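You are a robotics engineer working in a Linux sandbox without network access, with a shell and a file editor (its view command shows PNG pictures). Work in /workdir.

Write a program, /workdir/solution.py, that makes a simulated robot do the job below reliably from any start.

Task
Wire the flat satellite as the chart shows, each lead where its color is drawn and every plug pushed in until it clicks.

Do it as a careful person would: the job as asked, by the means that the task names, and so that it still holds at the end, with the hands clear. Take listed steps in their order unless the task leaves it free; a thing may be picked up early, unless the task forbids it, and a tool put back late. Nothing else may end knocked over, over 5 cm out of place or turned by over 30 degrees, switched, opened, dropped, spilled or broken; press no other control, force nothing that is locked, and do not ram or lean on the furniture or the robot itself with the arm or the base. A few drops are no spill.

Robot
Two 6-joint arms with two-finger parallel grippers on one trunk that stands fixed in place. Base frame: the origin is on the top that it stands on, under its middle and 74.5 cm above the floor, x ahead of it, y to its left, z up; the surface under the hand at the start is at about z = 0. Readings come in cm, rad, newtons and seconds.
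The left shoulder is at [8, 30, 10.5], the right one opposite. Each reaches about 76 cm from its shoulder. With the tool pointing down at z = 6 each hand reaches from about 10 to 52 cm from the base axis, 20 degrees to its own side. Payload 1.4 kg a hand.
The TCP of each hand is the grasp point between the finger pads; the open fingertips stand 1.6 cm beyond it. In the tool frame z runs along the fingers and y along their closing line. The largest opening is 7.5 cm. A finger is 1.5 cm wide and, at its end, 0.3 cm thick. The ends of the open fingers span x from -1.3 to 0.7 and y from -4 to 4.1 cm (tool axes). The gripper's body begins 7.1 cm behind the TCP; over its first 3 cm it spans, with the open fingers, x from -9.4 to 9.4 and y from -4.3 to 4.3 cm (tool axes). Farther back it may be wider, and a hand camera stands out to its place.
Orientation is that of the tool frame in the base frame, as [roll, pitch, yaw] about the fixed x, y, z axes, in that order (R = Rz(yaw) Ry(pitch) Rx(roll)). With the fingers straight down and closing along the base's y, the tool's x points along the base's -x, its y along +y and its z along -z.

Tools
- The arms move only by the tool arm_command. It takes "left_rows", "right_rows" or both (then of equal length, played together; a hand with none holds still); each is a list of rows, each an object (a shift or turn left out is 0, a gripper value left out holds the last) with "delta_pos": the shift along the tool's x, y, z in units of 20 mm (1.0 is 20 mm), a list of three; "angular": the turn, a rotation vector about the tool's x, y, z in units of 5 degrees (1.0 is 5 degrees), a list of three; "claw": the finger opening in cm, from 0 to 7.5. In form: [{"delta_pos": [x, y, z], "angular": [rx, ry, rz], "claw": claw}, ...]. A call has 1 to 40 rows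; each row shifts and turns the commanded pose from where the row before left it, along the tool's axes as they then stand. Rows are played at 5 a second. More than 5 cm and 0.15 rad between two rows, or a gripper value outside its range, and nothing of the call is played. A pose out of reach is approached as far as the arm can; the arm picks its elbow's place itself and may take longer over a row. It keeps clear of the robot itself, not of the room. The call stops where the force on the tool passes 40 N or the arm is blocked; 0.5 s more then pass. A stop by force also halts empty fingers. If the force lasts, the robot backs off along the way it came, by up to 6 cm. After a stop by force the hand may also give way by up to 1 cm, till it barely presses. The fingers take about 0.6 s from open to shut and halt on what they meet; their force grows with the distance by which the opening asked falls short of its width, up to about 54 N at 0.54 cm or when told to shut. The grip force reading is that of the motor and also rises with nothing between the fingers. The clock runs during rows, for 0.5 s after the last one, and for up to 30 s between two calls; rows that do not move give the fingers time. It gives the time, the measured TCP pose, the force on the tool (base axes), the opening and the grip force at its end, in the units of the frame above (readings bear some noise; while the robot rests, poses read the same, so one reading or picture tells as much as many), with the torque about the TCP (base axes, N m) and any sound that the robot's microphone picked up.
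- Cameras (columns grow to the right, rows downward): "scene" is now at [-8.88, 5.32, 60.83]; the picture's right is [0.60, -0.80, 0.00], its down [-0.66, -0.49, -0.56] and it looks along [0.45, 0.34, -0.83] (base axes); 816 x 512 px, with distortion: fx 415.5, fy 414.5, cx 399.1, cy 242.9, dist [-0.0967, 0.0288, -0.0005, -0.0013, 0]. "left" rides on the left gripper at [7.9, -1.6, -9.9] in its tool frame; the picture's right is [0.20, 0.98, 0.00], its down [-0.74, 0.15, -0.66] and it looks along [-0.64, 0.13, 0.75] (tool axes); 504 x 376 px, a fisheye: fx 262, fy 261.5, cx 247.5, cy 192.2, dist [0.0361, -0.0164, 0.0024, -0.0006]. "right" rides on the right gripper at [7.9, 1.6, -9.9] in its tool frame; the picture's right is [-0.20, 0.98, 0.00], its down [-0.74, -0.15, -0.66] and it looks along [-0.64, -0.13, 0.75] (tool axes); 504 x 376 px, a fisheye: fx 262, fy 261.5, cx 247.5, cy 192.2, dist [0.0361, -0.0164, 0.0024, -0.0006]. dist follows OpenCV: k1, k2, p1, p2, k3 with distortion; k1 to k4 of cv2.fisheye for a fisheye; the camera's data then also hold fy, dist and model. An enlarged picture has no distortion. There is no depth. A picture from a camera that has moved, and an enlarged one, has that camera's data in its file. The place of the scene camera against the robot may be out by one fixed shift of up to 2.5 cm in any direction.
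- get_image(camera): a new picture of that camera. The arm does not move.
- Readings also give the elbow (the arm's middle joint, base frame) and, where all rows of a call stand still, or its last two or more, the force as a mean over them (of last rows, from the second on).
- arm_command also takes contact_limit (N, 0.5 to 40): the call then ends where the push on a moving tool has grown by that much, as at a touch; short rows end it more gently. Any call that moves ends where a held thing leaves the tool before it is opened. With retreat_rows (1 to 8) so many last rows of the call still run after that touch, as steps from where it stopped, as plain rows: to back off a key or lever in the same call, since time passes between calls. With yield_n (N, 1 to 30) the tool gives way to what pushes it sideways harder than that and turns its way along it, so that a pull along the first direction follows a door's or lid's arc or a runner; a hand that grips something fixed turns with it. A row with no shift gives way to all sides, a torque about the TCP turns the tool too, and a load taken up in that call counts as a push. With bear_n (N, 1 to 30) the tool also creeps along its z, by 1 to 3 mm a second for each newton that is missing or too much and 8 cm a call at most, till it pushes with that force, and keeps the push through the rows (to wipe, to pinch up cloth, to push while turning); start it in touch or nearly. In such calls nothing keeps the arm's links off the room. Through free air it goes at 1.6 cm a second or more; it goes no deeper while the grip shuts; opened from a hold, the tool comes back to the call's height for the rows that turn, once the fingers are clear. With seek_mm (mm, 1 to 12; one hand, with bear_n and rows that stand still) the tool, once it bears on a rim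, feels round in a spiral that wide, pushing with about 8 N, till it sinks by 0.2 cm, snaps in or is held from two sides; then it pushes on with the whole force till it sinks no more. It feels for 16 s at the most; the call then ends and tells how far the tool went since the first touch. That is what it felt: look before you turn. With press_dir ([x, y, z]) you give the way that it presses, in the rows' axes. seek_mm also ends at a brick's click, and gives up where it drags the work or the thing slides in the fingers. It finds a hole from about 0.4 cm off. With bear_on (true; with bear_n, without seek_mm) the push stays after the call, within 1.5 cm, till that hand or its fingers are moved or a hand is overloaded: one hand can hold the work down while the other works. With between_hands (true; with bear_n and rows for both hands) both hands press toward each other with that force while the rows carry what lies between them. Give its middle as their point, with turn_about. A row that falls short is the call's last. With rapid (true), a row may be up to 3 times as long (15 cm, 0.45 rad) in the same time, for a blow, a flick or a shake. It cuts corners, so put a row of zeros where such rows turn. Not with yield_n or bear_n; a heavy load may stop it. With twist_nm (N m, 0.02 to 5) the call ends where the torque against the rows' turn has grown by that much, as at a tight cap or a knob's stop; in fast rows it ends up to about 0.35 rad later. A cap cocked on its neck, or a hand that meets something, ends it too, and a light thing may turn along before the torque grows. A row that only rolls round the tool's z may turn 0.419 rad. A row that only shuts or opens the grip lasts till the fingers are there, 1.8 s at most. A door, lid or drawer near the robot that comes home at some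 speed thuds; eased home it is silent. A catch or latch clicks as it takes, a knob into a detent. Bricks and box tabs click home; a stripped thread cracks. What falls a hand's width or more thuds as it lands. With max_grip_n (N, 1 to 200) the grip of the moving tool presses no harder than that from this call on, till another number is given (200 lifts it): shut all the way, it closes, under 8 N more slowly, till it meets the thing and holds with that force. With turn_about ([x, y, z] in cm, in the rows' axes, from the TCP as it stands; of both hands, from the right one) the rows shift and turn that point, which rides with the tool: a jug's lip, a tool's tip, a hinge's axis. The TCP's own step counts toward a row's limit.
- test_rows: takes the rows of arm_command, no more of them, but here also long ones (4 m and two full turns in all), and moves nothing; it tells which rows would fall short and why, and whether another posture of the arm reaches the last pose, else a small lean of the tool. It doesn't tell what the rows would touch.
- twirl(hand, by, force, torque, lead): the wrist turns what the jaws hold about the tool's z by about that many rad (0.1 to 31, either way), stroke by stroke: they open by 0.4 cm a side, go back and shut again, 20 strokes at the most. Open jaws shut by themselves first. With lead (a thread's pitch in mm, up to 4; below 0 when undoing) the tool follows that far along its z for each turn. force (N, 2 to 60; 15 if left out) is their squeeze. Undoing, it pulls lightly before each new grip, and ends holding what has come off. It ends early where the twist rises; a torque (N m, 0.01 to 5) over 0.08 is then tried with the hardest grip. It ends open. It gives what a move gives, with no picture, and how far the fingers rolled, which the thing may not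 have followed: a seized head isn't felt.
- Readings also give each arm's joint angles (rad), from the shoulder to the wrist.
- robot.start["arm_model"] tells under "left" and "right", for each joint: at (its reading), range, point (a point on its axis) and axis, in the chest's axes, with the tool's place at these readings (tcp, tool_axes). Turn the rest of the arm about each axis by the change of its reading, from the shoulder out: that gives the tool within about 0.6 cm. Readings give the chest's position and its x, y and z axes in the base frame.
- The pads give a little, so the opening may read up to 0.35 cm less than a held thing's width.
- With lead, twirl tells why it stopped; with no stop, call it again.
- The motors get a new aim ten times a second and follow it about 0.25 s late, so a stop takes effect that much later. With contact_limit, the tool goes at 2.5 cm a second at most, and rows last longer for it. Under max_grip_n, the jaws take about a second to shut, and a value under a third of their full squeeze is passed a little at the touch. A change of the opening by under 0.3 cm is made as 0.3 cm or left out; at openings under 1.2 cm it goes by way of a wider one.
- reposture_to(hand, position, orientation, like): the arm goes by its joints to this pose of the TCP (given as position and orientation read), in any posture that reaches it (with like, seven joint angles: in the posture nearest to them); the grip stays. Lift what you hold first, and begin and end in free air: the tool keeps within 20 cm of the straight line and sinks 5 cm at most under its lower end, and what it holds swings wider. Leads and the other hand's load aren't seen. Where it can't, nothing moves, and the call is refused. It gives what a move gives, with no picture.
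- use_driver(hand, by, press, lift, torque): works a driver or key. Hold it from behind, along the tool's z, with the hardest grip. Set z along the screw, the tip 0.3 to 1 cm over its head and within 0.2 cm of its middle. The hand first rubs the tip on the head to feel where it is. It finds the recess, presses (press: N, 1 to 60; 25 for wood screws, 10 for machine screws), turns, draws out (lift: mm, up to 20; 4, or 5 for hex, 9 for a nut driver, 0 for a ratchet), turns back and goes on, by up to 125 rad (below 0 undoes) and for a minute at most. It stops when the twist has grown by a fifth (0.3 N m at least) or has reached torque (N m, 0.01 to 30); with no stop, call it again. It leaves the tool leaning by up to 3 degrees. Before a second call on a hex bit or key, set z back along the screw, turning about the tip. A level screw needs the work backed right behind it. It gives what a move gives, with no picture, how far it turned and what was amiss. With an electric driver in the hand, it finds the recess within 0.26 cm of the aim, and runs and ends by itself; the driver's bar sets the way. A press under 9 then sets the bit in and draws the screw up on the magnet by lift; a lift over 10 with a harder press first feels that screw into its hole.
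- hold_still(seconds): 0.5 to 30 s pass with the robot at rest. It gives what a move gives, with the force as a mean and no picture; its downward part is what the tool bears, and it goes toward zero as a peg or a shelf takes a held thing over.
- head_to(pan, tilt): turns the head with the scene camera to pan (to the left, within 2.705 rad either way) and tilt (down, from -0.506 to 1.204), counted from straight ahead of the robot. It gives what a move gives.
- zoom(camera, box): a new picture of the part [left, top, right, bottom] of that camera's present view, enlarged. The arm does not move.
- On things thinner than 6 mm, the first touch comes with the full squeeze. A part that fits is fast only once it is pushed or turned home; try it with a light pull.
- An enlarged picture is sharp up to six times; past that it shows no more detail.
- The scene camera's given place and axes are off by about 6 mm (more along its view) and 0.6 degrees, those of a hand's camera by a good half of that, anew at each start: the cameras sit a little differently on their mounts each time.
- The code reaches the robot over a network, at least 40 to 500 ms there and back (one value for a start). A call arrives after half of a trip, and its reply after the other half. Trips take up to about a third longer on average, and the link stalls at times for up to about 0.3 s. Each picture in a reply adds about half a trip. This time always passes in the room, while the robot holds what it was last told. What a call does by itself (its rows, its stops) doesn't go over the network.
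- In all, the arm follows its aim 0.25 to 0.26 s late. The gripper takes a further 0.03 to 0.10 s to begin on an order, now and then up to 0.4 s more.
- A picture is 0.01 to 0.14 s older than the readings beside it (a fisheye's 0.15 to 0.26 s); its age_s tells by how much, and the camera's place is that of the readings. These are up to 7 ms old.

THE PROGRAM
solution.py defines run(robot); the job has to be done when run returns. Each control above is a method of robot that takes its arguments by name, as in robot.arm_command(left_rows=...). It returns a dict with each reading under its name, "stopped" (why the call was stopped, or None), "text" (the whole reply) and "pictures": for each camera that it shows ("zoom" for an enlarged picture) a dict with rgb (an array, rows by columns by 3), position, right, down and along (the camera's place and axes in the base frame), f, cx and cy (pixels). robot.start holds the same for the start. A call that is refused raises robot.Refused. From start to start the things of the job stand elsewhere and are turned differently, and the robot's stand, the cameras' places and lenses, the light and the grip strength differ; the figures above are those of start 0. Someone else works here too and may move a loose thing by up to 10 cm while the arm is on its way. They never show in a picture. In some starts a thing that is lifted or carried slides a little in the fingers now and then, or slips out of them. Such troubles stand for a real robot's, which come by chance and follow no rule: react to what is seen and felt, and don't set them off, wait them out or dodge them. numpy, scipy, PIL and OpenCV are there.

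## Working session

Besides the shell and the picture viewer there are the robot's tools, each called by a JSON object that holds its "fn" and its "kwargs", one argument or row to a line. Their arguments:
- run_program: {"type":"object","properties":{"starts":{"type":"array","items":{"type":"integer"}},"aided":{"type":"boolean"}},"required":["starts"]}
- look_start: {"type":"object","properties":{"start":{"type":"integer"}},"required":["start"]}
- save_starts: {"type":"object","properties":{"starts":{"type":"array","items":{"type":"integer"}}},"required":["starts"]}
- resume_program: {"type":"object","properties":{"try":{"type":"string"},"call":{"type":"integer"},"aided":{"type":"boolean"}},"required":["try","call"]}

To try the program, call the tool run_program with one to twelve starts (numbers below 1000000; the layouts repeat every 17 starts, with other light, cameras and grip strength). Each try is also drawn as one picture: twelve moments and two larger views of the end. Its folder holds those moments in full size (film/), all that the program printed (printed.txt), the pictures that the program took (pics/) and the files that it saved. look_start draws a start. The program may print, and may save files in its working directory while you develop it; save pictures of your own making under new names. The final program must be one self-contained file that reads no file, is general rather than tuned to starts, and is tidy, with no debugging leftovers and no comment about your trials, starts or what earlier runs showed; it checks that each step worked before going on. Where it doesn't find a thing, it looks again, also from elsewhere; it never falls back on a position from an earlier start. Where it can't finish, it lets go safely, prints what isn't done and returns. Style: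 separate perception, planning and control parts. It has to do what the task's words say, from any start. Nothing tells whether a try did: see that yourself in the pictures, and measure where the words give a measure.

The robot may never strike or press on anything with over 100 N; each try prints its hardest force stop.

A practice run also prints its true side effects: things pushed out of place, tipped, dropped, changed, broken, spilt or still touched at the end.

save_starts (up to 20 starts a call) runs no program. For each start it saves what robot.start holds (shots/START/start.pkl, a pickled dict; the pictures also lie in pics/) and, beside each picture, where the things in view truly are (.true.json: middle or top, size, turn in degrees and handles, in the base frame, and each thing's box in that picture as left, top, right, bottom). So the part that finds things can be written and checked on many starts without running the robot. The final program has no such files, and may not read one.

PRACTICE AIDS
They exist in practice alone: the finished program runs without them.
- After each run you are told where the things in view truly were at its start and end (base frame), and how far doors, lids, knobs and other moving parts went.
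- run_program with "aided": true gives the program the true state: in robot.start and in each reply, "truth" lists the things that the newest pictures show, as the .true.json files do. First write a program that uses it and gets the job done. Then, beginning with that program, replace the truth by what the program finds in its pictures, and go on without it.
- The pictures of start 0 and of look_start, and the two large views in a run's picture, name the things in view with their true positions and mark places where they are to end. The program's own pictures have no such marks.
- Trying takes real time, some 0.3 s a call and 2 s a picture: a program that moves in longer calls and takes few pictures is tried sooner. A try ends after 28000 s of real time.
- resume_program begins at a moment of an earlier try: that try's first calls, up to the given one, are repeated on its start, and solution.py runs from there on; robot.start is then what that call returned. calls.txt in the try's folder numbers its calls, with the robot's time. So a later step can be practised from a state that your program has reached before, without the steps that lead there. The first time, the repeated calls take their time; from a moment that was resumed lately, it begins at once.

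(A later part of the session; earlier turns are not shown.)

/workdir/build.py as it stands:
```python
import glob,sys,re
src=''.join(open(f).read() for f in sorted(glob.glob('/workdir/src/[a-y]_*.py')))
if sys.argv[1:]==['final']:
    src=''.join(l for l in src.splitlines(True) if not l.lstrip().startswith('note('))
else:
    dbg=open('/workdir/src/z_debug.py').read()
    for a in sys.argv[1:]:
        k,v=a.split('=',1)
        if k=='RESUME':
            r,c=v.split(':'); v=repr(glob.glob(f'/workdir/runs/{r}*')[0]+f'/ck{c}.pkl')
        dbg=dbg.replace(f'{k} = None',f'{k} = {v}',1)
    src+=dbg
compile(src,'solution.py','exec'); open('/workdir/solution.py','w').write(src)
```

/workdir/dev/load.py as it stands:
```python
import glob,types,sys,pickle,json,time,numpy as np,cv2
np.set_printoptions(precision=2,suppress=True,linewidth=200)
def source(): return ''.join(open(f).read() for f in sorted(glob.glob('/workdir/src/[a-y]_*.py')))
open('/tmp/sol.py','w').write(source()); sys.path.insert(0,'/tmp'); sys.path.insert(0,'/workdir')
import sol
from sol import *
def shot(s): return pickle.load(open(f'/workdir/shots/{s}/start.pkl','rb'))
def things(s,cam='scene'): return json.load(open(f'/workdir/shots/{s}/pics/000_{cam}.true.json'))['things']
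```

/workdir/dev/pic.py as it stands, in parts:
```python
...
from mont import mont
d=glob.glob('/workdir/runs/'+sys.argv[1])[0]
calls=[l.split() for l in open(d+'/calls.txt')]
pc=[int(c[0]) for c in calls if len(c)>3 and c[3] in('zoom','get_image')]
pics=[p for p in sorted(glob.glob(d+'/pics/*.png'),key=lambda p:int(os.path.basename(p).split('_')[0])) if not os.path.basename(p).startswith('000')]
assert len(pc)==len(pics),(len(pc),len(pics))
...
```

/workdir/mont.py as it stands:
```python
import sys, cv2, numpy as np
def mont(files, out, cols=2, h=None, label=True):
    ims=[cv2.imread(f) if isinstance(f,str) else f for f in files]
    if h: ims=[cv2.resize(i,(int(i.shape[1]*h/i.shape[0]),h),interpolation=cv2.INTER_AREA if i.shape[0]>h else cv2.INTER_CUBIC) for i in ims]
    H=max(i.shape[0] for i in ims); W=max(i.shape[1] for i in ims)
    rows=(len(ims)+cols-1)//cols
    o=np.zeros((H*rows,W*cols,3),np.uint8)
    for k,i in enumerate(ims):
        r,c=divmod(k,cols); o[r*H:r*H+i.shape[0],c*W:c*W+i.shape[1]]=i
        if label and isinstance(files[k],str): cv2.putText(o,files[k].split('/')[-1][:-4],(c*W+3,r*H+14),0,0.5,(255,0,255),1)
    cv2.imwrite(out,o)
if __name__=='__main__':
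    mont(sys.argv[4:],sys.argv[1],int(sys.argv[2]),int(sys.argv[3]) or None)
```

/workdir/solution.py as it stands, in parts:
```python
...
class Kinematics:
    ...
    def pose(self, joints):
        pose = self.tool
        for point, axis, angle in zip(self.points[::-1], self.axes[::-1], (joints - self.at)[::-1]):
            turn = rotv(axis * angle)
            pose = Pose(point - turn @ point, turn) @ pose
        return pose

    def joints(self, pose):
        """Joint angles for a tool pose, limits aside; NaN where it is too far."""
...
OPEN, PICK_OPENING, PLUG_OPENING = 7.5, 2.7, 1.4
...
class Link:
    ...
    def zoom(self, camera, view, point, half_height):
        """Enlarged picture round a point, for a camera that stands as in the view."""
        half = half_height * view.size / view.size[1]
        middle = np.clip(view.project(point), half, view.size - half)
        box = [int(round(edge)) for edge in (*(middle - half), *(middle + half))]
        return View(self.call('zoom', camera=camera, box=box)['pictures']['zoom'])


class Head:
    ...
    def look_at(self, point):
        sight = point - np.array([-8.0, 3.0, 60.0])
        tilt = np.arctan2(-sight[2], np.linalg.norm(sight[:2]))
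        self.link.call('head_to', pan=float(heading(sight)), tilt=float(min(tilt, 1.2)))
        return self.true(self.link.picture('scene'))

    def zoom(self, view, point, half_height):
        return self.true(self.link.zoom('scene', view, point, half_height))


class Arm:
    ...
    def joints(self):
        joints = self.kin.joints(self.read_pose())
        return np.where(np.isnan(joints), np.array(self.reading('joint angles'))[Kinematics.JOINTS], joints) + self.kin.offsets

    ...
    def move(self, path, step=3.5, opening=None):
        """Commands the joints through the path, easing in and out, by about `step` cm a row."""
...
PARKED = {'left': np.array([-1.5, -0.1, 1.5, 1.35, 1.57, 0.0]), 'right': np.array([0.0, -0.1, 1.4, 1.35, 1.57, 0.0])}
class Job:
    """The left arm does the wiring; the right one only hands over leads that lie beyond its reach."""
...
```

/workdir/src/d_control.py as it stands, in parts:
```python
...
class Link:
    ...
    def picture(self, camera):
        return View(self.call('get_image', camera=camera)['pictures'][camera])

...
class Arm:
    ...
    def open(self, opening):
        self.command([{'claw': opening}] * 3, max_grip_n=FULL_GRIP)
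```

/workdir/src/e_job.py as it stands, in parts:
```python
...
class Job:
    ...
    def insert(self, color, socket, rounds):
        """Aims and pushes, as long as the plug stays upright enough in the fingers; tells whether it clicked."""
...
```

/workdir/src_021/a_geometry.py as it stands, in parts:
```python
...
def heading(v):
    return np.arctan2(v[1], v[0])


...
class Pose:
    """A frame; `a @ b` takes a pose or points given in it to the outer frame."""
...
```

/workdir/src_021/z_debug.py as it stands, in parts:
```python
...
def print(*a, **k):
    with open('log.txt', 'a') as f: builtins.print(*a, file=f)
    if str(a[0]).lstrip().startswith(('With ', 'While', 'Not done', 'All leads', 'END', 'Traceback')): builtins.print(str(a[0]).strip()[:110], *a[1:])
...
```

View /workdir/v/a.png

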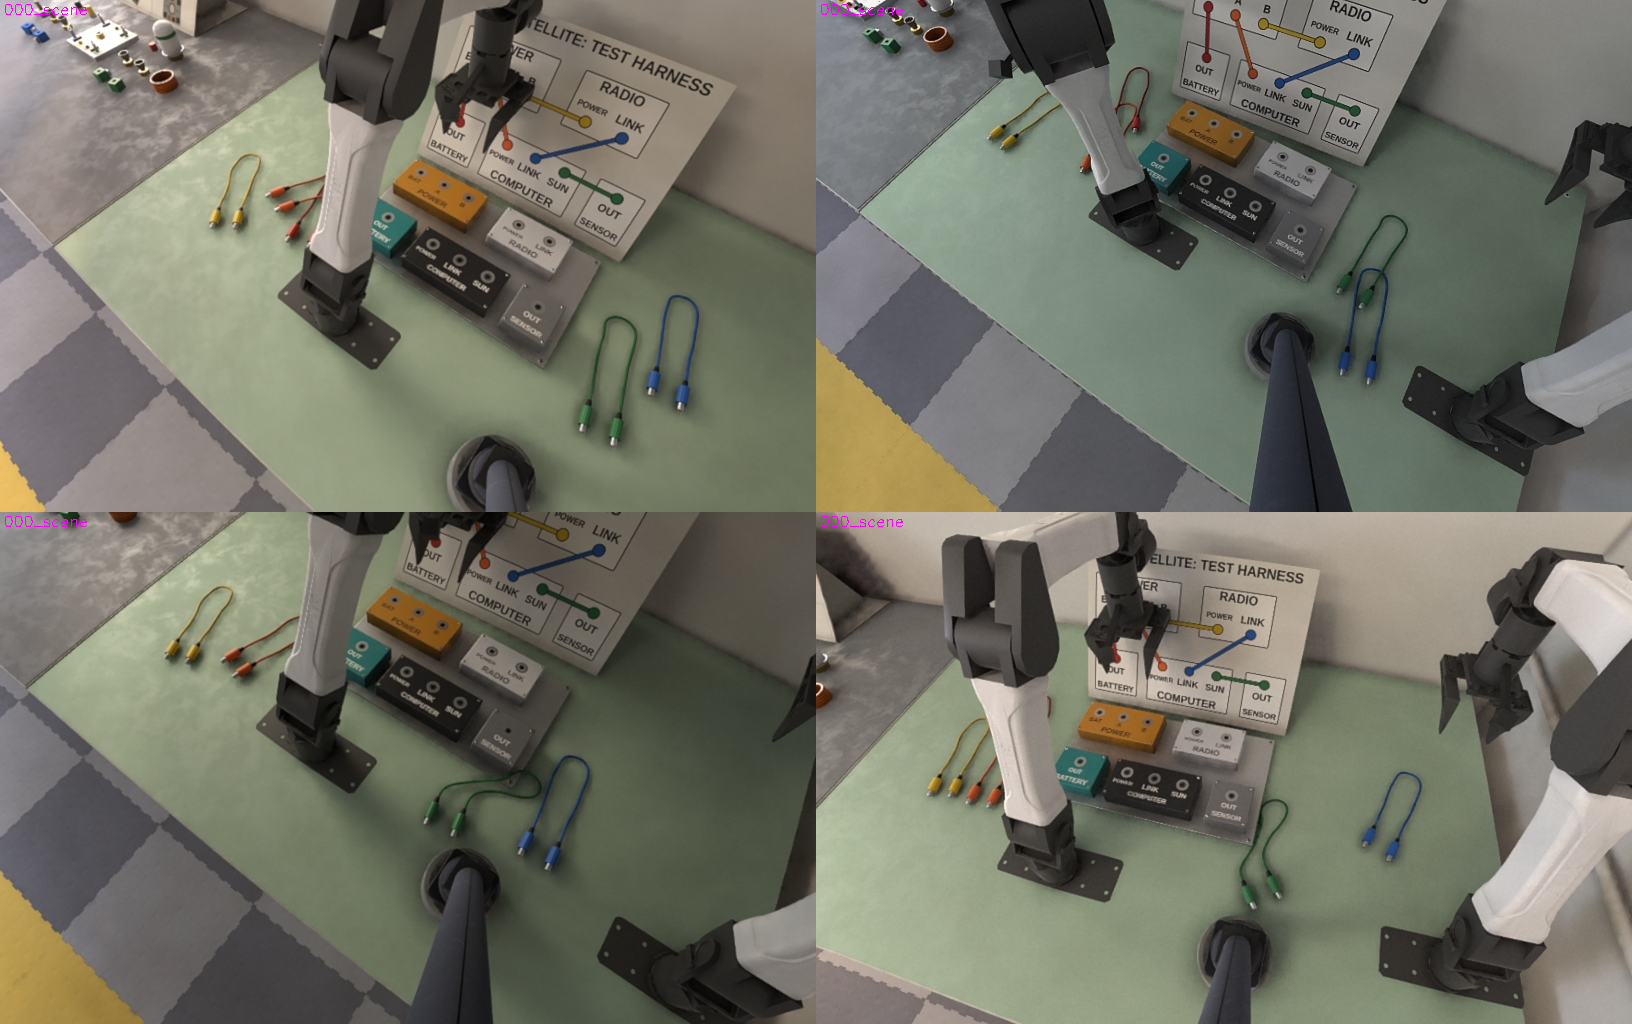

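```bash
cd /workdir/dev && python3 - <<'E'
from load import *
for t in things(0):
    if 'red' in t['name'] or 'lead' in t['name']: print(t)
boards=pickle.load(open('boards.pkl','rb'))
for s in range(17):
    b=Pose(boards[s][0],boards[s][1])
    ts={}
    for cam in ('scene','left','right'):
        for t in things(s,cam):
            if t['name'].endswith('plug'): ts[(t['name'],tuple(t['centre']))]=t
    print(s,b.p[:2].round(0),round(np.degrees(heading(b.R[:,0]))),' '.join(f"{k[0][0]}({k[1][0]:.0f},{k[1][1]:.0f};{(t['yaw']-90)%360:.0f})" for k,t in sorted(ts.items())))
E
```

```text
{'name': 'red lead', 'centre': [23.2, 46.8, 0.5], 'corners': [[16.3, 42.9, 0.7], [29.4, 46.8, 0.7], [28.7, 49.9, 0.5], [15.0, 46.7, 0.7]], 'top_z': 0.8, 'box': [299, 182, 325, 222]}
{'name': 'red plug', 'centre': [13.0, 46.2, 0.7], 'size': [1.5, 1.5, 4.6], 'yaw': -74.0, 'tilt': 90, 'foot_top_z': [-0.1, 1.6], 'box': [285, 221, 301, 243]}
{'name': 'red plug', 'centre': [14.3, 42.3, 0.7], 'size': [1.5, 1.5, 4.6], 'yaw': -75.0, 'tilt': 90, 'foot_top_z': [-0.1, 1.6], 'box': [307, 229, 316, 247]}
{'name': 'orange lead', 'centre': [25.8, 48.6, 0.4], 'corners': [[30.7, 44.3, 0.2], [32.0, 46.9, 0.2], [19.6, 54.1, 0.8], [18.1, 50.0, 0.8]], 'top_z': 0.8, 'box': [289, 175, 326, 203]}
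{'name': 'yellow lead', 'centre': [16.1, 63.6, 0.3], 'corners': [[10.9, 57.4, 0.8], [22.2, 65.5, 0.2], [20.3, 68.2, 0.2], [8.5, 60.9, 0.8]], 'top_z': 0.8, 'box': [219, 154, 261, 207]}
{'name': 'blue lead', 'centre': [34.5, -13.8, 0.3], 'corners': [[27.0, -16.8, 0.8], [40.8, -14.5, 0.2], [40.3, -11.3, 0.2], [26.5, -12.6, 0.8]], 'top_z': 0.8, 'box': [655, 295, 699, 381]}
{'name': 'green lead', 'centre': [24.6, -6.9, 0.3], 'corners': [[17.3, -10.4, 0.8], [30.9, -7.8, 0.2], [30.6, -4.1, 0.2], [16.5, -6.3, 0.8]], 'top_z': 0.8, 'box': [588, 315, 638, 414]}
0 [26. 19.] -2 b(24,-13;187) b(25,-17;187) g(14,-7;191) g(15,-11;191) o(16,51;151) o(18,55;155) r(13,46;196) r(14,42;195) y(7,60;215) y(9,56;215)
1 [36. 20.] 0 b(38,-15;209) b(40,-18;209) g(21,-6;145) g(23,-3;145) o(34,51;160) o(36,55;160) r(15,34;201) r(16,30;201) y(27,65;171) y(27,69;171)
2 [33. 19.] 0 b(15,-15;157) b(17,-11;157) g(20,2;161) g(21,6;161) o(18,46;147) o(21,49;147) r(17,35;206) r(19,32;206) y(39,71;219) y(42,68;219)
3 [34. 18.] 2 b(20,-12;214) b(22,-15;214) g(36,-10;181) g(36,-6;180) o(36,51;178) o(36,55;178) r(24,42;155) r(26,46;155) y(27,66;207) y(29,62;207)
4 [20. 19.] 0 b(4,-10;192) b(5,-14;192) g(15,-9;175) g(15,-4;175) o(11,47;197) o(12,43;197) r(22,49;206) r(24,45;208) y(7,64;175) y(8,69;175)
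5 [33. 19.] -2 b(36,-19;173) b(36,-15;173) g(25,-8;150) g(27,-4;150) o(34,55;192) o(35,51;192) r(15,34;140) r(18,37;140) y(26,69;216) y(29,65;216)
6 [25. 20.] 0 b(10,-16;170) b(11,-12;170) g(22,-3;217) g(24,-7;217) o(9,49;209) o(11,45;209) r(18,43;164) r(20,47;164) y(29,70;211) y(31,67;211)
7 [23. 20.] 0 b(11,-5;184) b(11,-9;184) g(7,9;190) g(8,5;190) o(10,49;165) o(11,53;165) r(24,47;198) r(26,43;197) y(6,63;200) y(7,59;200)
8 [36. 18.] 0 b(40,-13;186) b(40,-17;186) g(17,-4;176) g(18,0;176) o(40,55;149) o(42,59;149) r(28,44;171) r(28,48;171) y(21,58;174) y(22,62;174)
9 [24. 21.] 0 b(22,-21;159) b(23,-18;159) g(9,-0;215) g(12,-4;215) o(14,51;185) o(14,47;185) r(22,49;196) r(24,45;197) y(13,60;191) y(14,56;191)
10 [35. 19.] 0 b(38,-18;152) b(40,-15;152) g(22,-4;152) g(24,-1;152) o(16,55;187) o(16,51;187) y(31,67;170) y(32,71;170)
11 [29. 18.] 0 b(10,-14;153) b(12,-10;153) g(18,-5;207) g(20,-8;207) o(35,55;152) o(37,59;152) r(16,36;154) r(18,40;154) y(23,61;158) y(25,64;158)
12 [25. 19.] -2 b(11,-9;156) b(12,-5;157) g(19,-8;171) g(20,-4;170) o(13,54;175) o(13,58;175) r(30,44;173) r(31,48;173) y(24,68;196) y(25,63;196)
13 [29. 20.] 0 b(36,-10;174) b(36,-6;174) g(16,-4;187) g(16,-8;187) o(17,52;168) o(18,56;164) r(15,48;205) y(34,63;173) y(34,67;173)
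14 [24. 21.] -2 b(23,-23;160) b(25,-19;160) g(9,2;152) g(11,6;152) o(12,40;157) o(14,44;157) r(26,47;184) r(27,43;184) y(8,52;189) y(9,48;189)
15 [32. 20.] -2 b(15,-13;162) b(16,-9;162) g(21,-3;163) g(22,1;163) o(34,52;141) o(37,56;141) r(21,36;177) r(21,40;177) y(31,62;172)
16 [30. 20.] 0 b(11,-9;202) b(12,-13;202) g(13,2;150) g(15,6;150) o(19,55;216) o(22,52;216) r(19,46;214) r(21,42;214) y(28,71;197) y(30,67;197)
```

```bash
cd /workdir && cp -r src src_022 && python3 build.py && cat >> solution.py <<'E'

def run(robot):
    job = Job(robot)
    for arm in (job.right, job.left):
        arm.move([arm.joints() - [0, 0.2, 0, 0, 0, 0], PARKED[arm.side]], opening=OPEN)
    p = np.array([28., 52, 0]); v = job.head.look_at(p); a = job.head.zoom(v, p, 115)
    p = np.array([25., -8, 0]); v = job.head.look_at(p); b = job.head.zoom(v, p, 150)
    pickle.dump([x.__dict__ | {'pose': (x.pose.p, x.pose.R)} for x in (a, b)], open('views.pkl', 'wb'))
E
```

```text
(no output)
```

{"fn": "run_program", "kwargs": {
  "starts": [0,4,6,7,9,12,13,14,16],
  "aided": true
}}

```text
start 0: the program ran to its end; ended at 12 s after 8 calls; force stops 0; side effects: none; picture: runs/023_start0/film.png
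truly, at the start (base frame, cm): red lead middle [23.2, 46.8, 0.5]; red plug middle [13.0, 46.2, 0.7], turned -74.0 degrees; red plug middle [14.3, 42.3, 0.7], turned -75.0 degrees; orange lead middle [25.8, 48.6, 0.4]; orange plug middle [17.7, 55.0, 0.8], turned -115.0 degrees; orange plug middle [16.3, 51.0, 0.8], turned -119.0 degrees; yellow lead middle [16.1, 63.6, 0.3]; yellow plug middle [6.8, 59.7, 0.8], turned -55.0 degrees; yellow plug middle [9.2, 56.2, 0.8], turned -55.0 degrees; blue lead middle [34.5, -13.8, 0.3]; blue plug middle [24.5, -12.9, 0.8], turned -83.0 degrees; blue plug middle [24.9, -17.0, 0.8], turned -83.0 degrees; green lead middle [24.6, -6.9, 0.3]; green plug middle [14.4, -6.7, 0.8], turned -79.0 degrees; green plug middle [15.2, -10.8, 0.8], turned -79.0 degrees; wiring chart middle [50.8, 19.3, 13.3], turned -91.0 degrees
truly, at the end (base frame, cm): red lead middle [23.2, 46.8, 0.5]; red plug middle [14.3, 42.3, 0.7], turned -75.0 degrees; orange lead middle [25.8, 48.6, 0.4]; blue lead middle [34.5, -13.8, 0.3]; blue plug middle [24.5, -12.9, 0.8], turned -83.0 degrees; blue plug middle [24.9, -17.0, 0.8], turned -83.0 degrees; green lead middle [24.6, -6.9, 0.3]; green plug middle [14.4, -6.7, 0.8], turned -79.0 degrees; green plug middle [15.2, -10.8, 0.8], turned -79.0 degrees

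start 4: the program ran to its end; ended at 10 s after 8 calls; force stops 0; side effects: none; picture: runs/023_start4/film.png
truly, at the start (base frame, cm): red lead middle [31.8, 51.3, 0.3]; red plug middle [21.9, 49.1, 0.8], turned -64.0 degrees; red plug middle [23.9, 44.7, 0.8], turned -62.0 degrees; orange lead middle [21.4, 48.0, 0.3]; orange plug middle [11.3, 47.2, 0.8], turned -73.0 degrees; orange plug middle [12.5, 43.1, 0.8], turned -73.0 degrees; yellow lead middle [17.3, 65.6, 0.3]; yellow plug middle [7.6, 68.6, 0.8], turned -95.0 degrees; yellow plug middle [7.2, 64.5, 0.8], turned -95.0 degrees; blue lead middle [13.9, -9.7, 0.3]; blue plug middle [3.8, -9.7, 0.8], turned -78.0 degrees; blue plug middle [4.7, -13.8, 0.8], turned -78.0 degrees; green lead middle [24.9, -7.5, 0.4]; green plug middle [15.2, -4.5, 0.8], turned -95.0 degrees; green plug middle [14.8, -8.7, 0.8], turned -95.0 degrees; wiring chart middle [46.3, 23.6, 13.3], turned -85.0 degrees
truly, at the end (base frame, cm): red lead middle [31.8, 51.3, 0.3]; red plug middle [21.9, 49.1, 0.8], turned -64.0 degrees; red plug middle [23.9, 44.7, 0.8], turned -62.0 degrees; orange lead middle [21.4, 48.0, 0.3]; orange plug middle [11.3, 47.2, 0.8], turned -73.0 degrees; orange plug middle [12.5, 43.1, 0.8], turned -73.0 degrees; yellow lead middle [17.3, 65.6, 0.3]; yellow plug middle [7.6, 68.6, 0.8], turned -95.0 degrees; yellow plug middle [7.2, 64.5, 0.8], turned -95.0 degrees; blue lead middle [13.9, -9.7, 0.3]; blue plug middle [3.8, -9.7, 0.8], turned -78.0 degrees; blue plug middle [4.7, -13.8, 0.8], turned -78.0 degrees; green lead middle [24.9, -7.5, 0.4]; green plug middle [15.2, -4.5, 0.8], turned -95.0 degrees; green plug middle [14.8, -8.7, 0.8], turned -95.0 degrees

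start 6: the program ran to its end; ended at 11 s after 8 calls; force stops 0; side effects: none; picture: runs/023_start6/film.png
truly, at the start (base frame, cm): red lead middle [28.6, 42.9, 0.3]; red plug middle [19.5, 47.0, 0.8], turned -106.0 degrees; red plug middle [18.4, 43.0, 0.8], turned -106.0 degrees; orange lead middle [18.3, 51.8, 0.3]; orange plug middle [8.6, 48.8, 0.8], turned -61.0 degrees; orange plug middle [10.7, 45.1, 0.8], turned -61.0 degrees; yellow lead middle [38.7, 73.6, 0.3]; yellow plug middle [29.2, 70.3, 0.8], turned -59.0 degrees; yellow plug middle [31.4, 66.7, 0.8], turned -59.0 degrees; blue lead middle [20.6, -15.9, 0.3]; blue plug middle [11.3, -12.2, 0.8], turned -100.0 degrees; blue plug middle [10.5, -16.3, 0.8], turned -100.0 degrees; green lead middle [32.2, -1.9, 0.3]; green plug middle [21.9, -3.3, 0.8], turned -53.0 degrees; green plug middle [24.4, -6.7, 0.8], turned -53.0 degrees; wiring chart middle [51.7, 21.5, 13.3], turned -88.0 degrees
truly, at the end (base frame, cm): red lead middle [28.6, 42.9, 0.3]; red plug middle [19.5, 47.0, 0.8], turned -106.0 degrees; red plug middle [18.4, 43.0, 0.8], turned -106.0 degrees; orange lead middle [18.3, 51.8, 0.3]; orange plug middle [8.6, 48.8, 0.8], turned -61.0 degrees; yellow lead middle [38.7, 73.6, 0.3]; yellow plug middle [31.4, 66.7, 0.8], turned -59.0 degrees; blue lead middle [20.6, -15.9, 0.3]; blue plug middle [11.3, -12.2, 0.8], turned -100.0 degrees; blue plug middle [10.5, -16.3, 0.8], turned -100.0 degrees; green lead middle [32.2, -1.9, 0.3]; green plug middle [21.9, -3.3, 0.8], turned -53.0 degrees; green plug middle [24.4, -6.7, 0.8], turned -53.0 degrees

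start 7: the program ran to its end; ended at 13 s after 8 calls; force stops 0; side effects: none; picture: runs/023_start7/film.png
truly, at the start (base frame, cm): red lead middle [34.4, 48.2, 0.3]; red plug middle [24.3, 47.3, 0.8], turned -72.0 degrees; red plug middle [25.6, 43.4, 0.8], turned -73.0 degrees; orange lead middle [19.8, 48.0, 0.3]; orange plug middle [10.8, 52.7, 0.8], turned -105.0 degrees; orange plug middle [9.7, 48.7, 0.8], turned -105.0 degrees; yellow lead middle [15.7, 64.3, 0.3]; yellow plug middle [5.6, 62.9, 0.8], turned -70.0 degrees; yellow plug middle [7.1, 59.0, 0.8], turned -70.0 degrees; blue lead middle [21.0, -6.0, 0.3]; blue plug middle [11.0, -4.6, 0.8], turned -86.0 degrees; blue plug middle [11.3, -8.8, 0.8], turned -86.0 degrees; green lead middle [15.5, 3.4, 0.5]; green plug middle [7.2, 8.9, 0.8], turned -80.0 degrees; green plug middle [7.9, 4.8, 0.8], turned -80.0 degrees; wiring chart middle [52.6, 19.9, 13.3], turned -88.0 degrees
truly, at the end (base frame, cm): red lead middle [34.4, 48.2, 0.3]; red plug middle [24.3, 47.3, 0.8], turned -72.0 degrees; red plug middle [25.6, 43.4, 0.8], turned -73.0 degrees; orange lead middle [19.8, 48.0, 0.3]; orange plug middle [9.7, 48.7, 0.8], turned -105.0 degrees; blue lead middle [21.0, -6.0, 0.3]; blue plug middle [11.0, -4.6, 0.8], turned -86.0 degrees; blue plug middle [11.3, -8.8, 0.8], turned -86.0 degrees; green lead middle [15.5, 3.4, 0.5]; green plug middle [7.2, 8.9, 0.8], turned -80.0 degrees; green plug middle [7.9, 4.8, 0.8], turned -80.0 degrees

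start 9: the program ran to its end; ended at 12 s after 8 calls; force stops 0; side effects: none; picture: runs/023_start9/film.png
truly, at the start (base frame, cm): red lead middle [32.6, 49.6, 0.5]; red plug middle [22.5, 48.8, 0.8], turned -74.0 degrees; red plug middle [23.7, 44.7, 0.7], turned -73.0 degrees; orange lead middle [23.8, 50.0, 0.3]; orange plug middle [13.7, 51.3, 0.8], turned -85.0 degrees; orange plug middle [14.1, 47.1, 0.8], turned -85.0 degrees; yellow lead middle [23.3, 59.6, 0.3]; yellow plug middle [13.2, 59.7, 0.8], turned -79.0 degrees; yellow plug middle [14.1, 55.6, 0.8], turned -79.0 degrees; blue lead middle [31.6, -23.0, 0.3]; blue plug middle [23.1, -17.5, 0.8], turned -111.0 degrees; blue plug middle [21.6, -21.4, 0.8], turned -111.0 degrees; green lead middle [19.4, -0.6, 0.3]; green plug middle [9.1, -0.1, 0.8], turned -55.0 degrees; green plug middle [11.5, -3.5, 0.8], turned -55.0 degrees; wiring chart middle [50.5, 20.2, 13.3], turned -90.0 degrees
truly, at the end (base frame, cm): red lead middle [32.6, 49.6, 0.5]; red plug middle [22.5, 48.8, 0.8], turned -74.0 degrees; red plug middle [23.7, 44.7, 0.7], turned -73.0 degrees; orange lead middle [23.8, 50.0, 0.3]; yellow lead middle [23.3, 59.6, 0.3]; blue lead middle [31.6, -23.0, 0.3]; blue plug middle [23.1, -17.5, 0.8], turned -111.0 degrees; blue plug middle [21.6, -21.4, 0.8], turned -111.0 degrees; green lead middle [19.4, -0.6, 0.3]; green plug middle [9.1, -0.1, 0.8], turned -55.0 degrees; green plug middle [11.5, -3.5, 0.8], turned -55.0 degrees

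start 12: the program ran to its end; ended at 13 s after 8 calls; force stops 0; side effects: none; picture: runs/023_start12/film.png
truly, at the start (base frame, cm): red lead middle [40.4, 44.7, 0.3]; red plug middle [30.9, 48.0, 0.8], turned -97.0 degrees; red plug middle [30.3, 43.9, 0.8], turned -97.0 degrees; orange lead middle [22.7, 55.6, 0.3]; orange plug middle [13.0, 58.5, 0.8], turned -95.0 degrees; orange plug middle [12.7, 54.3, 0.8], turned -95.0 degrees; yellow lead middle [33.6, 68.2, 0.3]; yellow plug middle [23.5, 67.5, 0.8], turned -74.0 degrees; yellow plug middle [24.7, 63.4, 0.8], turned -74.0 degrees; blue lead middle [20.7, -10.6, 0.3]; blue plug middle [12.5, -4.7, 0.8], turned -113.0 degrees; blue plug middle [10.8, -8.6, 0.8], turned -114.0 degrees; green lead middle [29.2, -8.1, 0.4]; green plug middle [19.8, -4.3, 0.8], turned -100.0 degrees; green plug middle [19.1, -8.5, 0.8], turned -99.0 degrees; wiring chart middle [51.7, 10.9, 13.3], turned -94.0 degrees
truly, at the end (base frame, cm): red lead middle [40.4, 44.7, 0.3]; red plug middle [30.9, 48.0, 0.8], turned -97.0 degrees; red plug middle [30.3, 43.9, 0.8], turned -97.0 degrees; orange lead middle [22.7, 55.6, 0.3]; orange plug middle [13.0, 58.5, 0.8], turned -95.0 degrees; orange plug middle [12.7, 54.3, 0.8], turned -95.0 degrees; yellow lead middle [33.6, 68.2, 0.3]; yellow plug middle [24.7, 63.4, 0.8], turned -74.0 degrees; blue lead middle [20.7, -10.6, 0.3]; blue plug middle [12.5, -4.7, 0.8], turned -113.0 degrees; blue plug middle [10.8, -8.6, 0.8], turned -114.0 degrees; green lead middle [29.2, -8.1, 0.4]; green plug middle [19.8, -4.3, 0.8], turned -100.0 degrees; green plug middle [19.1, -8.5, 0.8], turned -99.0 degrees

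start 13: the program ran to its end; ended at 13 s after 8 calls; force stops 0; side effects: none; picture: runs/023_start13/film.png
truly, at the start (base frame, cm): red lead middle [24.3, 50.3, 0.4]; red plug middle [14.6, 47.7, 0.7], turned -65.0 degrees; orange lead middle [26.9, 51.6, 0.5]; orange plug middle [18.0, 56.3, 0.7], turned -106.0 degrees; orange plug middle [16.6, 52.0, 0.7], turned -102.0 degrees; yellow lead middle [43.8, 63.8, 0.3]; yellow plug middle [34.3, 67.1, 0.8], turned -97.0 degrees; yellow plug middle [33.8, 63.0, 0.8], turned -97.0 degrees; blue lead middle [45.1, -11.1, 0.3]; blue plug middle [36.1, -5.9, 0.8], turned -96.0 degrees; blue plug middle [35.7, -10.1, 0.8], turned -96.0 degrees; green lead middle [25.7, -4.8, 0.3]; green plug middle [15.6, -4.0, 0.8], turned -83.0 degrees; green plug middle [16.1, -8.2, 0.8], turned -83.0 degrees; wiring chart middle [56.9, 11.1, 13.3], turned -87.0 degrees
truly, at the end (base frame, cm): red lead middle [24.3, 50.3, 0.4]; red plug middle [16.5, 43.8, 0.7], turned -65.0 degrees; orange lead middle [26.9, 51.6, 0.5]; yellow lead middle [43.8, 63.8, 0.3]; yellow plug middle [34.3, 67.1, 0.8], turned -97.0 degrees; yellow plug middle [33.8, 63.0, 0.8], turned -97.0 degrees; blue lead middle [45.1, -11.1, 0.3]; blue plug middle [36.1, -5.9, 0.8], turned -96.0 degrees; blue plug middle [35.7, -10.1, 0.8], turned -96.0 degrees; green lead middle [25.7, -4.8, 0.3]; green plug middle [15.6, -4.0, 0.8], turned -83.0 degrees; green plug middle [16.1, -8.2, 0.8], turned -83.0 degrees

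start 14: the program ran to its end; ended at 10 s after 8 calls; force stops 0; side effects: none; picture: runs/023_start14/film.png
truly, at the start (base frame, cm): red lead middle [36.2, 45.8, 0.3]; red plug middle [26.3, 47.2, 0.8], turned -86.0 degrees; red plug middle [26.6, 43.0, 0.8], turned -86.0 degrees; orange lead middle [20.0, 44.7, 0.4]; orange plug middle [13.6, 43.7, 0.8], turned -113.0 degrees; orange plug middle [12.0, 39.8, 0.8], turned -113.0 degrees; yellow lead middle [18.4, 51.9, 0.3]; yellow plug middle [8.3, 52.5, 0.8], turned -81.0 degrees; yellow plug middle [9.0, 48.4, 0.8], turned -81.0 degrees; blue lead middle [33.4, -24.0, 0.3]; blue plug middle [24.8, -18.8, 0.8], turned -110.0 degrees; blue plug middle [23.4, -22.7, 0.8], turned -110.0 degrees; green lead middle [18.6, -1.4, 0.5]; green plug middle [11.1, 5.6, 0.8], turned -118.0 degrees; green plug middle [9.1, 1.9, 0.8], turned -118.0 degrees; heater collar middle [25.5, 103.0, 1.4], turned -90.0 degrees
truly, at the end (base frame, cm): red lead middle [36.2, 45.8, 0.3]; red plug middle [26.3, 47.2, 0.8], turned -86.0 degrees; red plug middle [26.6, 43.0, 0.8], turned -86.0 degrees; orange lead middle [20.0, 44.7, 0.4]; orange plug middle [13.6, 43.7, 0.8], turned -113.0 degrees; orange plug middle [12.0, 39.8, 0.8], turned -113.0 degrees; yellow lead middle [18.4, 51.9, 0.3]; yellow plug middle [8.3, 52.5, 0.8], turned -81.0 degrees; yellow plug middle [9.0, 48.4, 0.8], turned -81.0 degrees; blue lead middle [33.4, -24.0, 0.3]; blue plug middle [24.8, -18.8, 0.8], turned -110.0 degrees; blue plug middle [23.4, -22.7, 0.8], turned -110.0 degrees; green lead middle [18.6, -1.4, 0.5]; green plug middle [11.1, 5.6, 0.8], turned -118.0 degrees; green plug middle [9.1, 1.9, 0.8],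 turned -118.0 degrees

start 16: the program ran to its end; ended at 14 s after 8 calls; force stops 0; side effects: none; picture: runs/023_start16/film.png
truly, at the start (base frame, cm): red lead middle [28.3, 49.5, 0.3]; red plug middle [18.9, 45.8, 0.8], turned -56.0 degrees; red plug middle [21.2, 42.3, 0.8], turned -56.0 degrees; orange lead middle [28.7, 59.0, 0.3]; orange plug middle [19.4, 55.0, 0.8], turned -54.0 degrees; orange plug middle [21.9, 51.6, 0.8], turned -54.0 degrees; yellow lead middle [38.6, 72.1, 0.3]; yellow plug middle [28.5, 71.3, 0.8], turned -73.0 degrees; yellow plug middle [29.7, 67.3, 0.8], turned -73.0 degrees; blue lead middle [20.9, -6.9, 0.3]; blue plug middle [10.9, -8.7, 0.8], turned -68.0 degrees; blue plug middle [12.5, -12.6, 0.8], turned -68.0 degrees; green lead middle [21.9, -1.6, 0.5]; green plug middle [14.8, 5.7, 0.8], turned -120.0 degrees; green plug middle [12.7, 2.1, 0.8], turned -120.0 degrees; wiring chart middle [57.5, 22.4, 13.3], turned -89.0 degrees
truly, at the end (base frame, cm): red lead middle [28.3, 49.5, 0.3]; red plug middle [18.9, 45.8, 0.8], turned -56.0 degrees; red plug middle [21.2, 42.3, 0.8], turned -56.0 degrees; orange lead middle [28.7, 59.0, 0.3]; orange plug middle [21.9, 51.6, 0.8], turned -54.0 degrees; yellow lead middle [38.6, 72.1, 0.3]; yellow plug middle [29.7, 67.3, 0.8], turned -73.0 degrees; blue lead middle [20.9, -6.9, 0.3]; blue plug middle [10.9, -8.7, 0.8], turned -68.0 degrees; blue plug middle [12.5, -12.6, 0.8], turned -68.0 degrees; green lead middle [21.9, -1.6, 0.5]; green plug middle [14.8, 5.7, 0.8], turned -120.0 degrees; green plug middle [12.7, 2.1, 0.8], turned -120.0 degrees
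```

```bash
cd /workdir && python3 - <<'E'
import pickle,sys,cv2,numpy as np
from mont import mont
ims=[]
for s in (0,4,6,7,9,13,14,16):
    v=pickle.load(open(f'runs/023_start{s}/views.pkl','rb'))[0]
    im=v['rgb'][...,::-1].copy(); cv2.putText(im,str(s),(5,25),0,0.9,(255,0,255),2); ims.append(im)
print(ims[0].shape)
mont(ims[:6],'v/a.png',3,420)
E
```

```text
(510, 816, 3)
```

View /workdir/v/a.png

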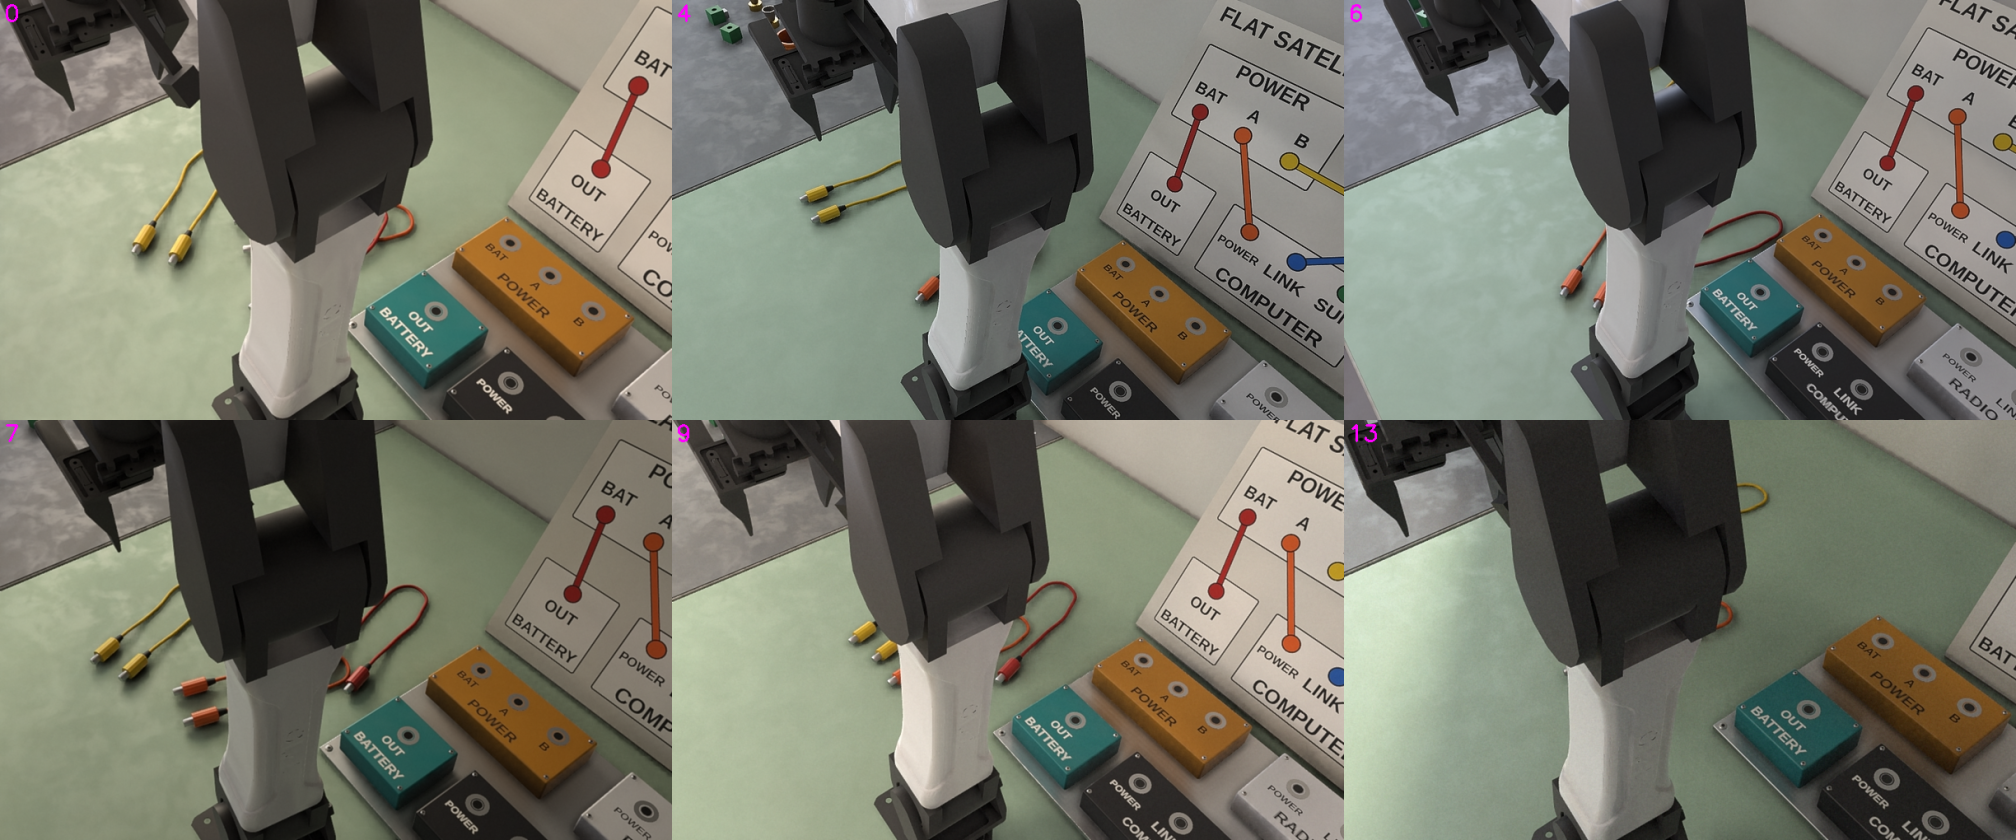

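```bash
cd /workdir && cat > dev/pics.py <<'E'
"""pics.py cols h RUN:call ... -> montage (pictures at or after the call if call ends with +)"""
import sys,glob,os
sys.path.insert(0,'/workdir')
from mont import mont
import cv2
def pic(spec):
    r,c=spec.split(':'); d=glob.glob('/workdir/runs/'+r)[0]
    calls=[l.split() for l in open(d+'/calls.txt')]
    pc=[int(c[0]) for c in calls if len(c)>3 and c[3] in('zoom','get_image')]
    pics=[p for p in sorted(glob.glob(d+'/pics/*.png'),key=lambda p:int(os.path.basename(p).split('_')[0])) if not os.path.basename(p).startswith('000')]
    assert len(pc)==len(pics),(len(pc),len(pics))
    i=min(i for i,k in enumerate(pc) if k>=int(c[:-1])) if c.endswith('+') else max(i for i,k in enumerate(pc) if k<=int(c))
    return pics[i],f'{r} #{pc[i]}'
if __name__=='__main__':
    ims=[]
    for s in sys.argv[3:]:
        f,l=pic(s); im=cv2.imread(f); cv2.putText(im,l,(4,16),0,0.55,(255,0,255),2); ims.append(im)
    mont(ims,'/workdir/v/a.png',int(sys.argv[1]),int(sys.argv[2]))
E
python3 dev/pics.py 4 376 022_start0:15+ 022_start0:225+ 022_start0:287+ 022_start0:429+ 022_start7:15+ 022_start7:201+ 022_start7:240+ 022_start7:360+ 022_start9:15+ 022_start9:208+ 022_start9:245+ 022_start9:388+
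```

```text
(no output)
```

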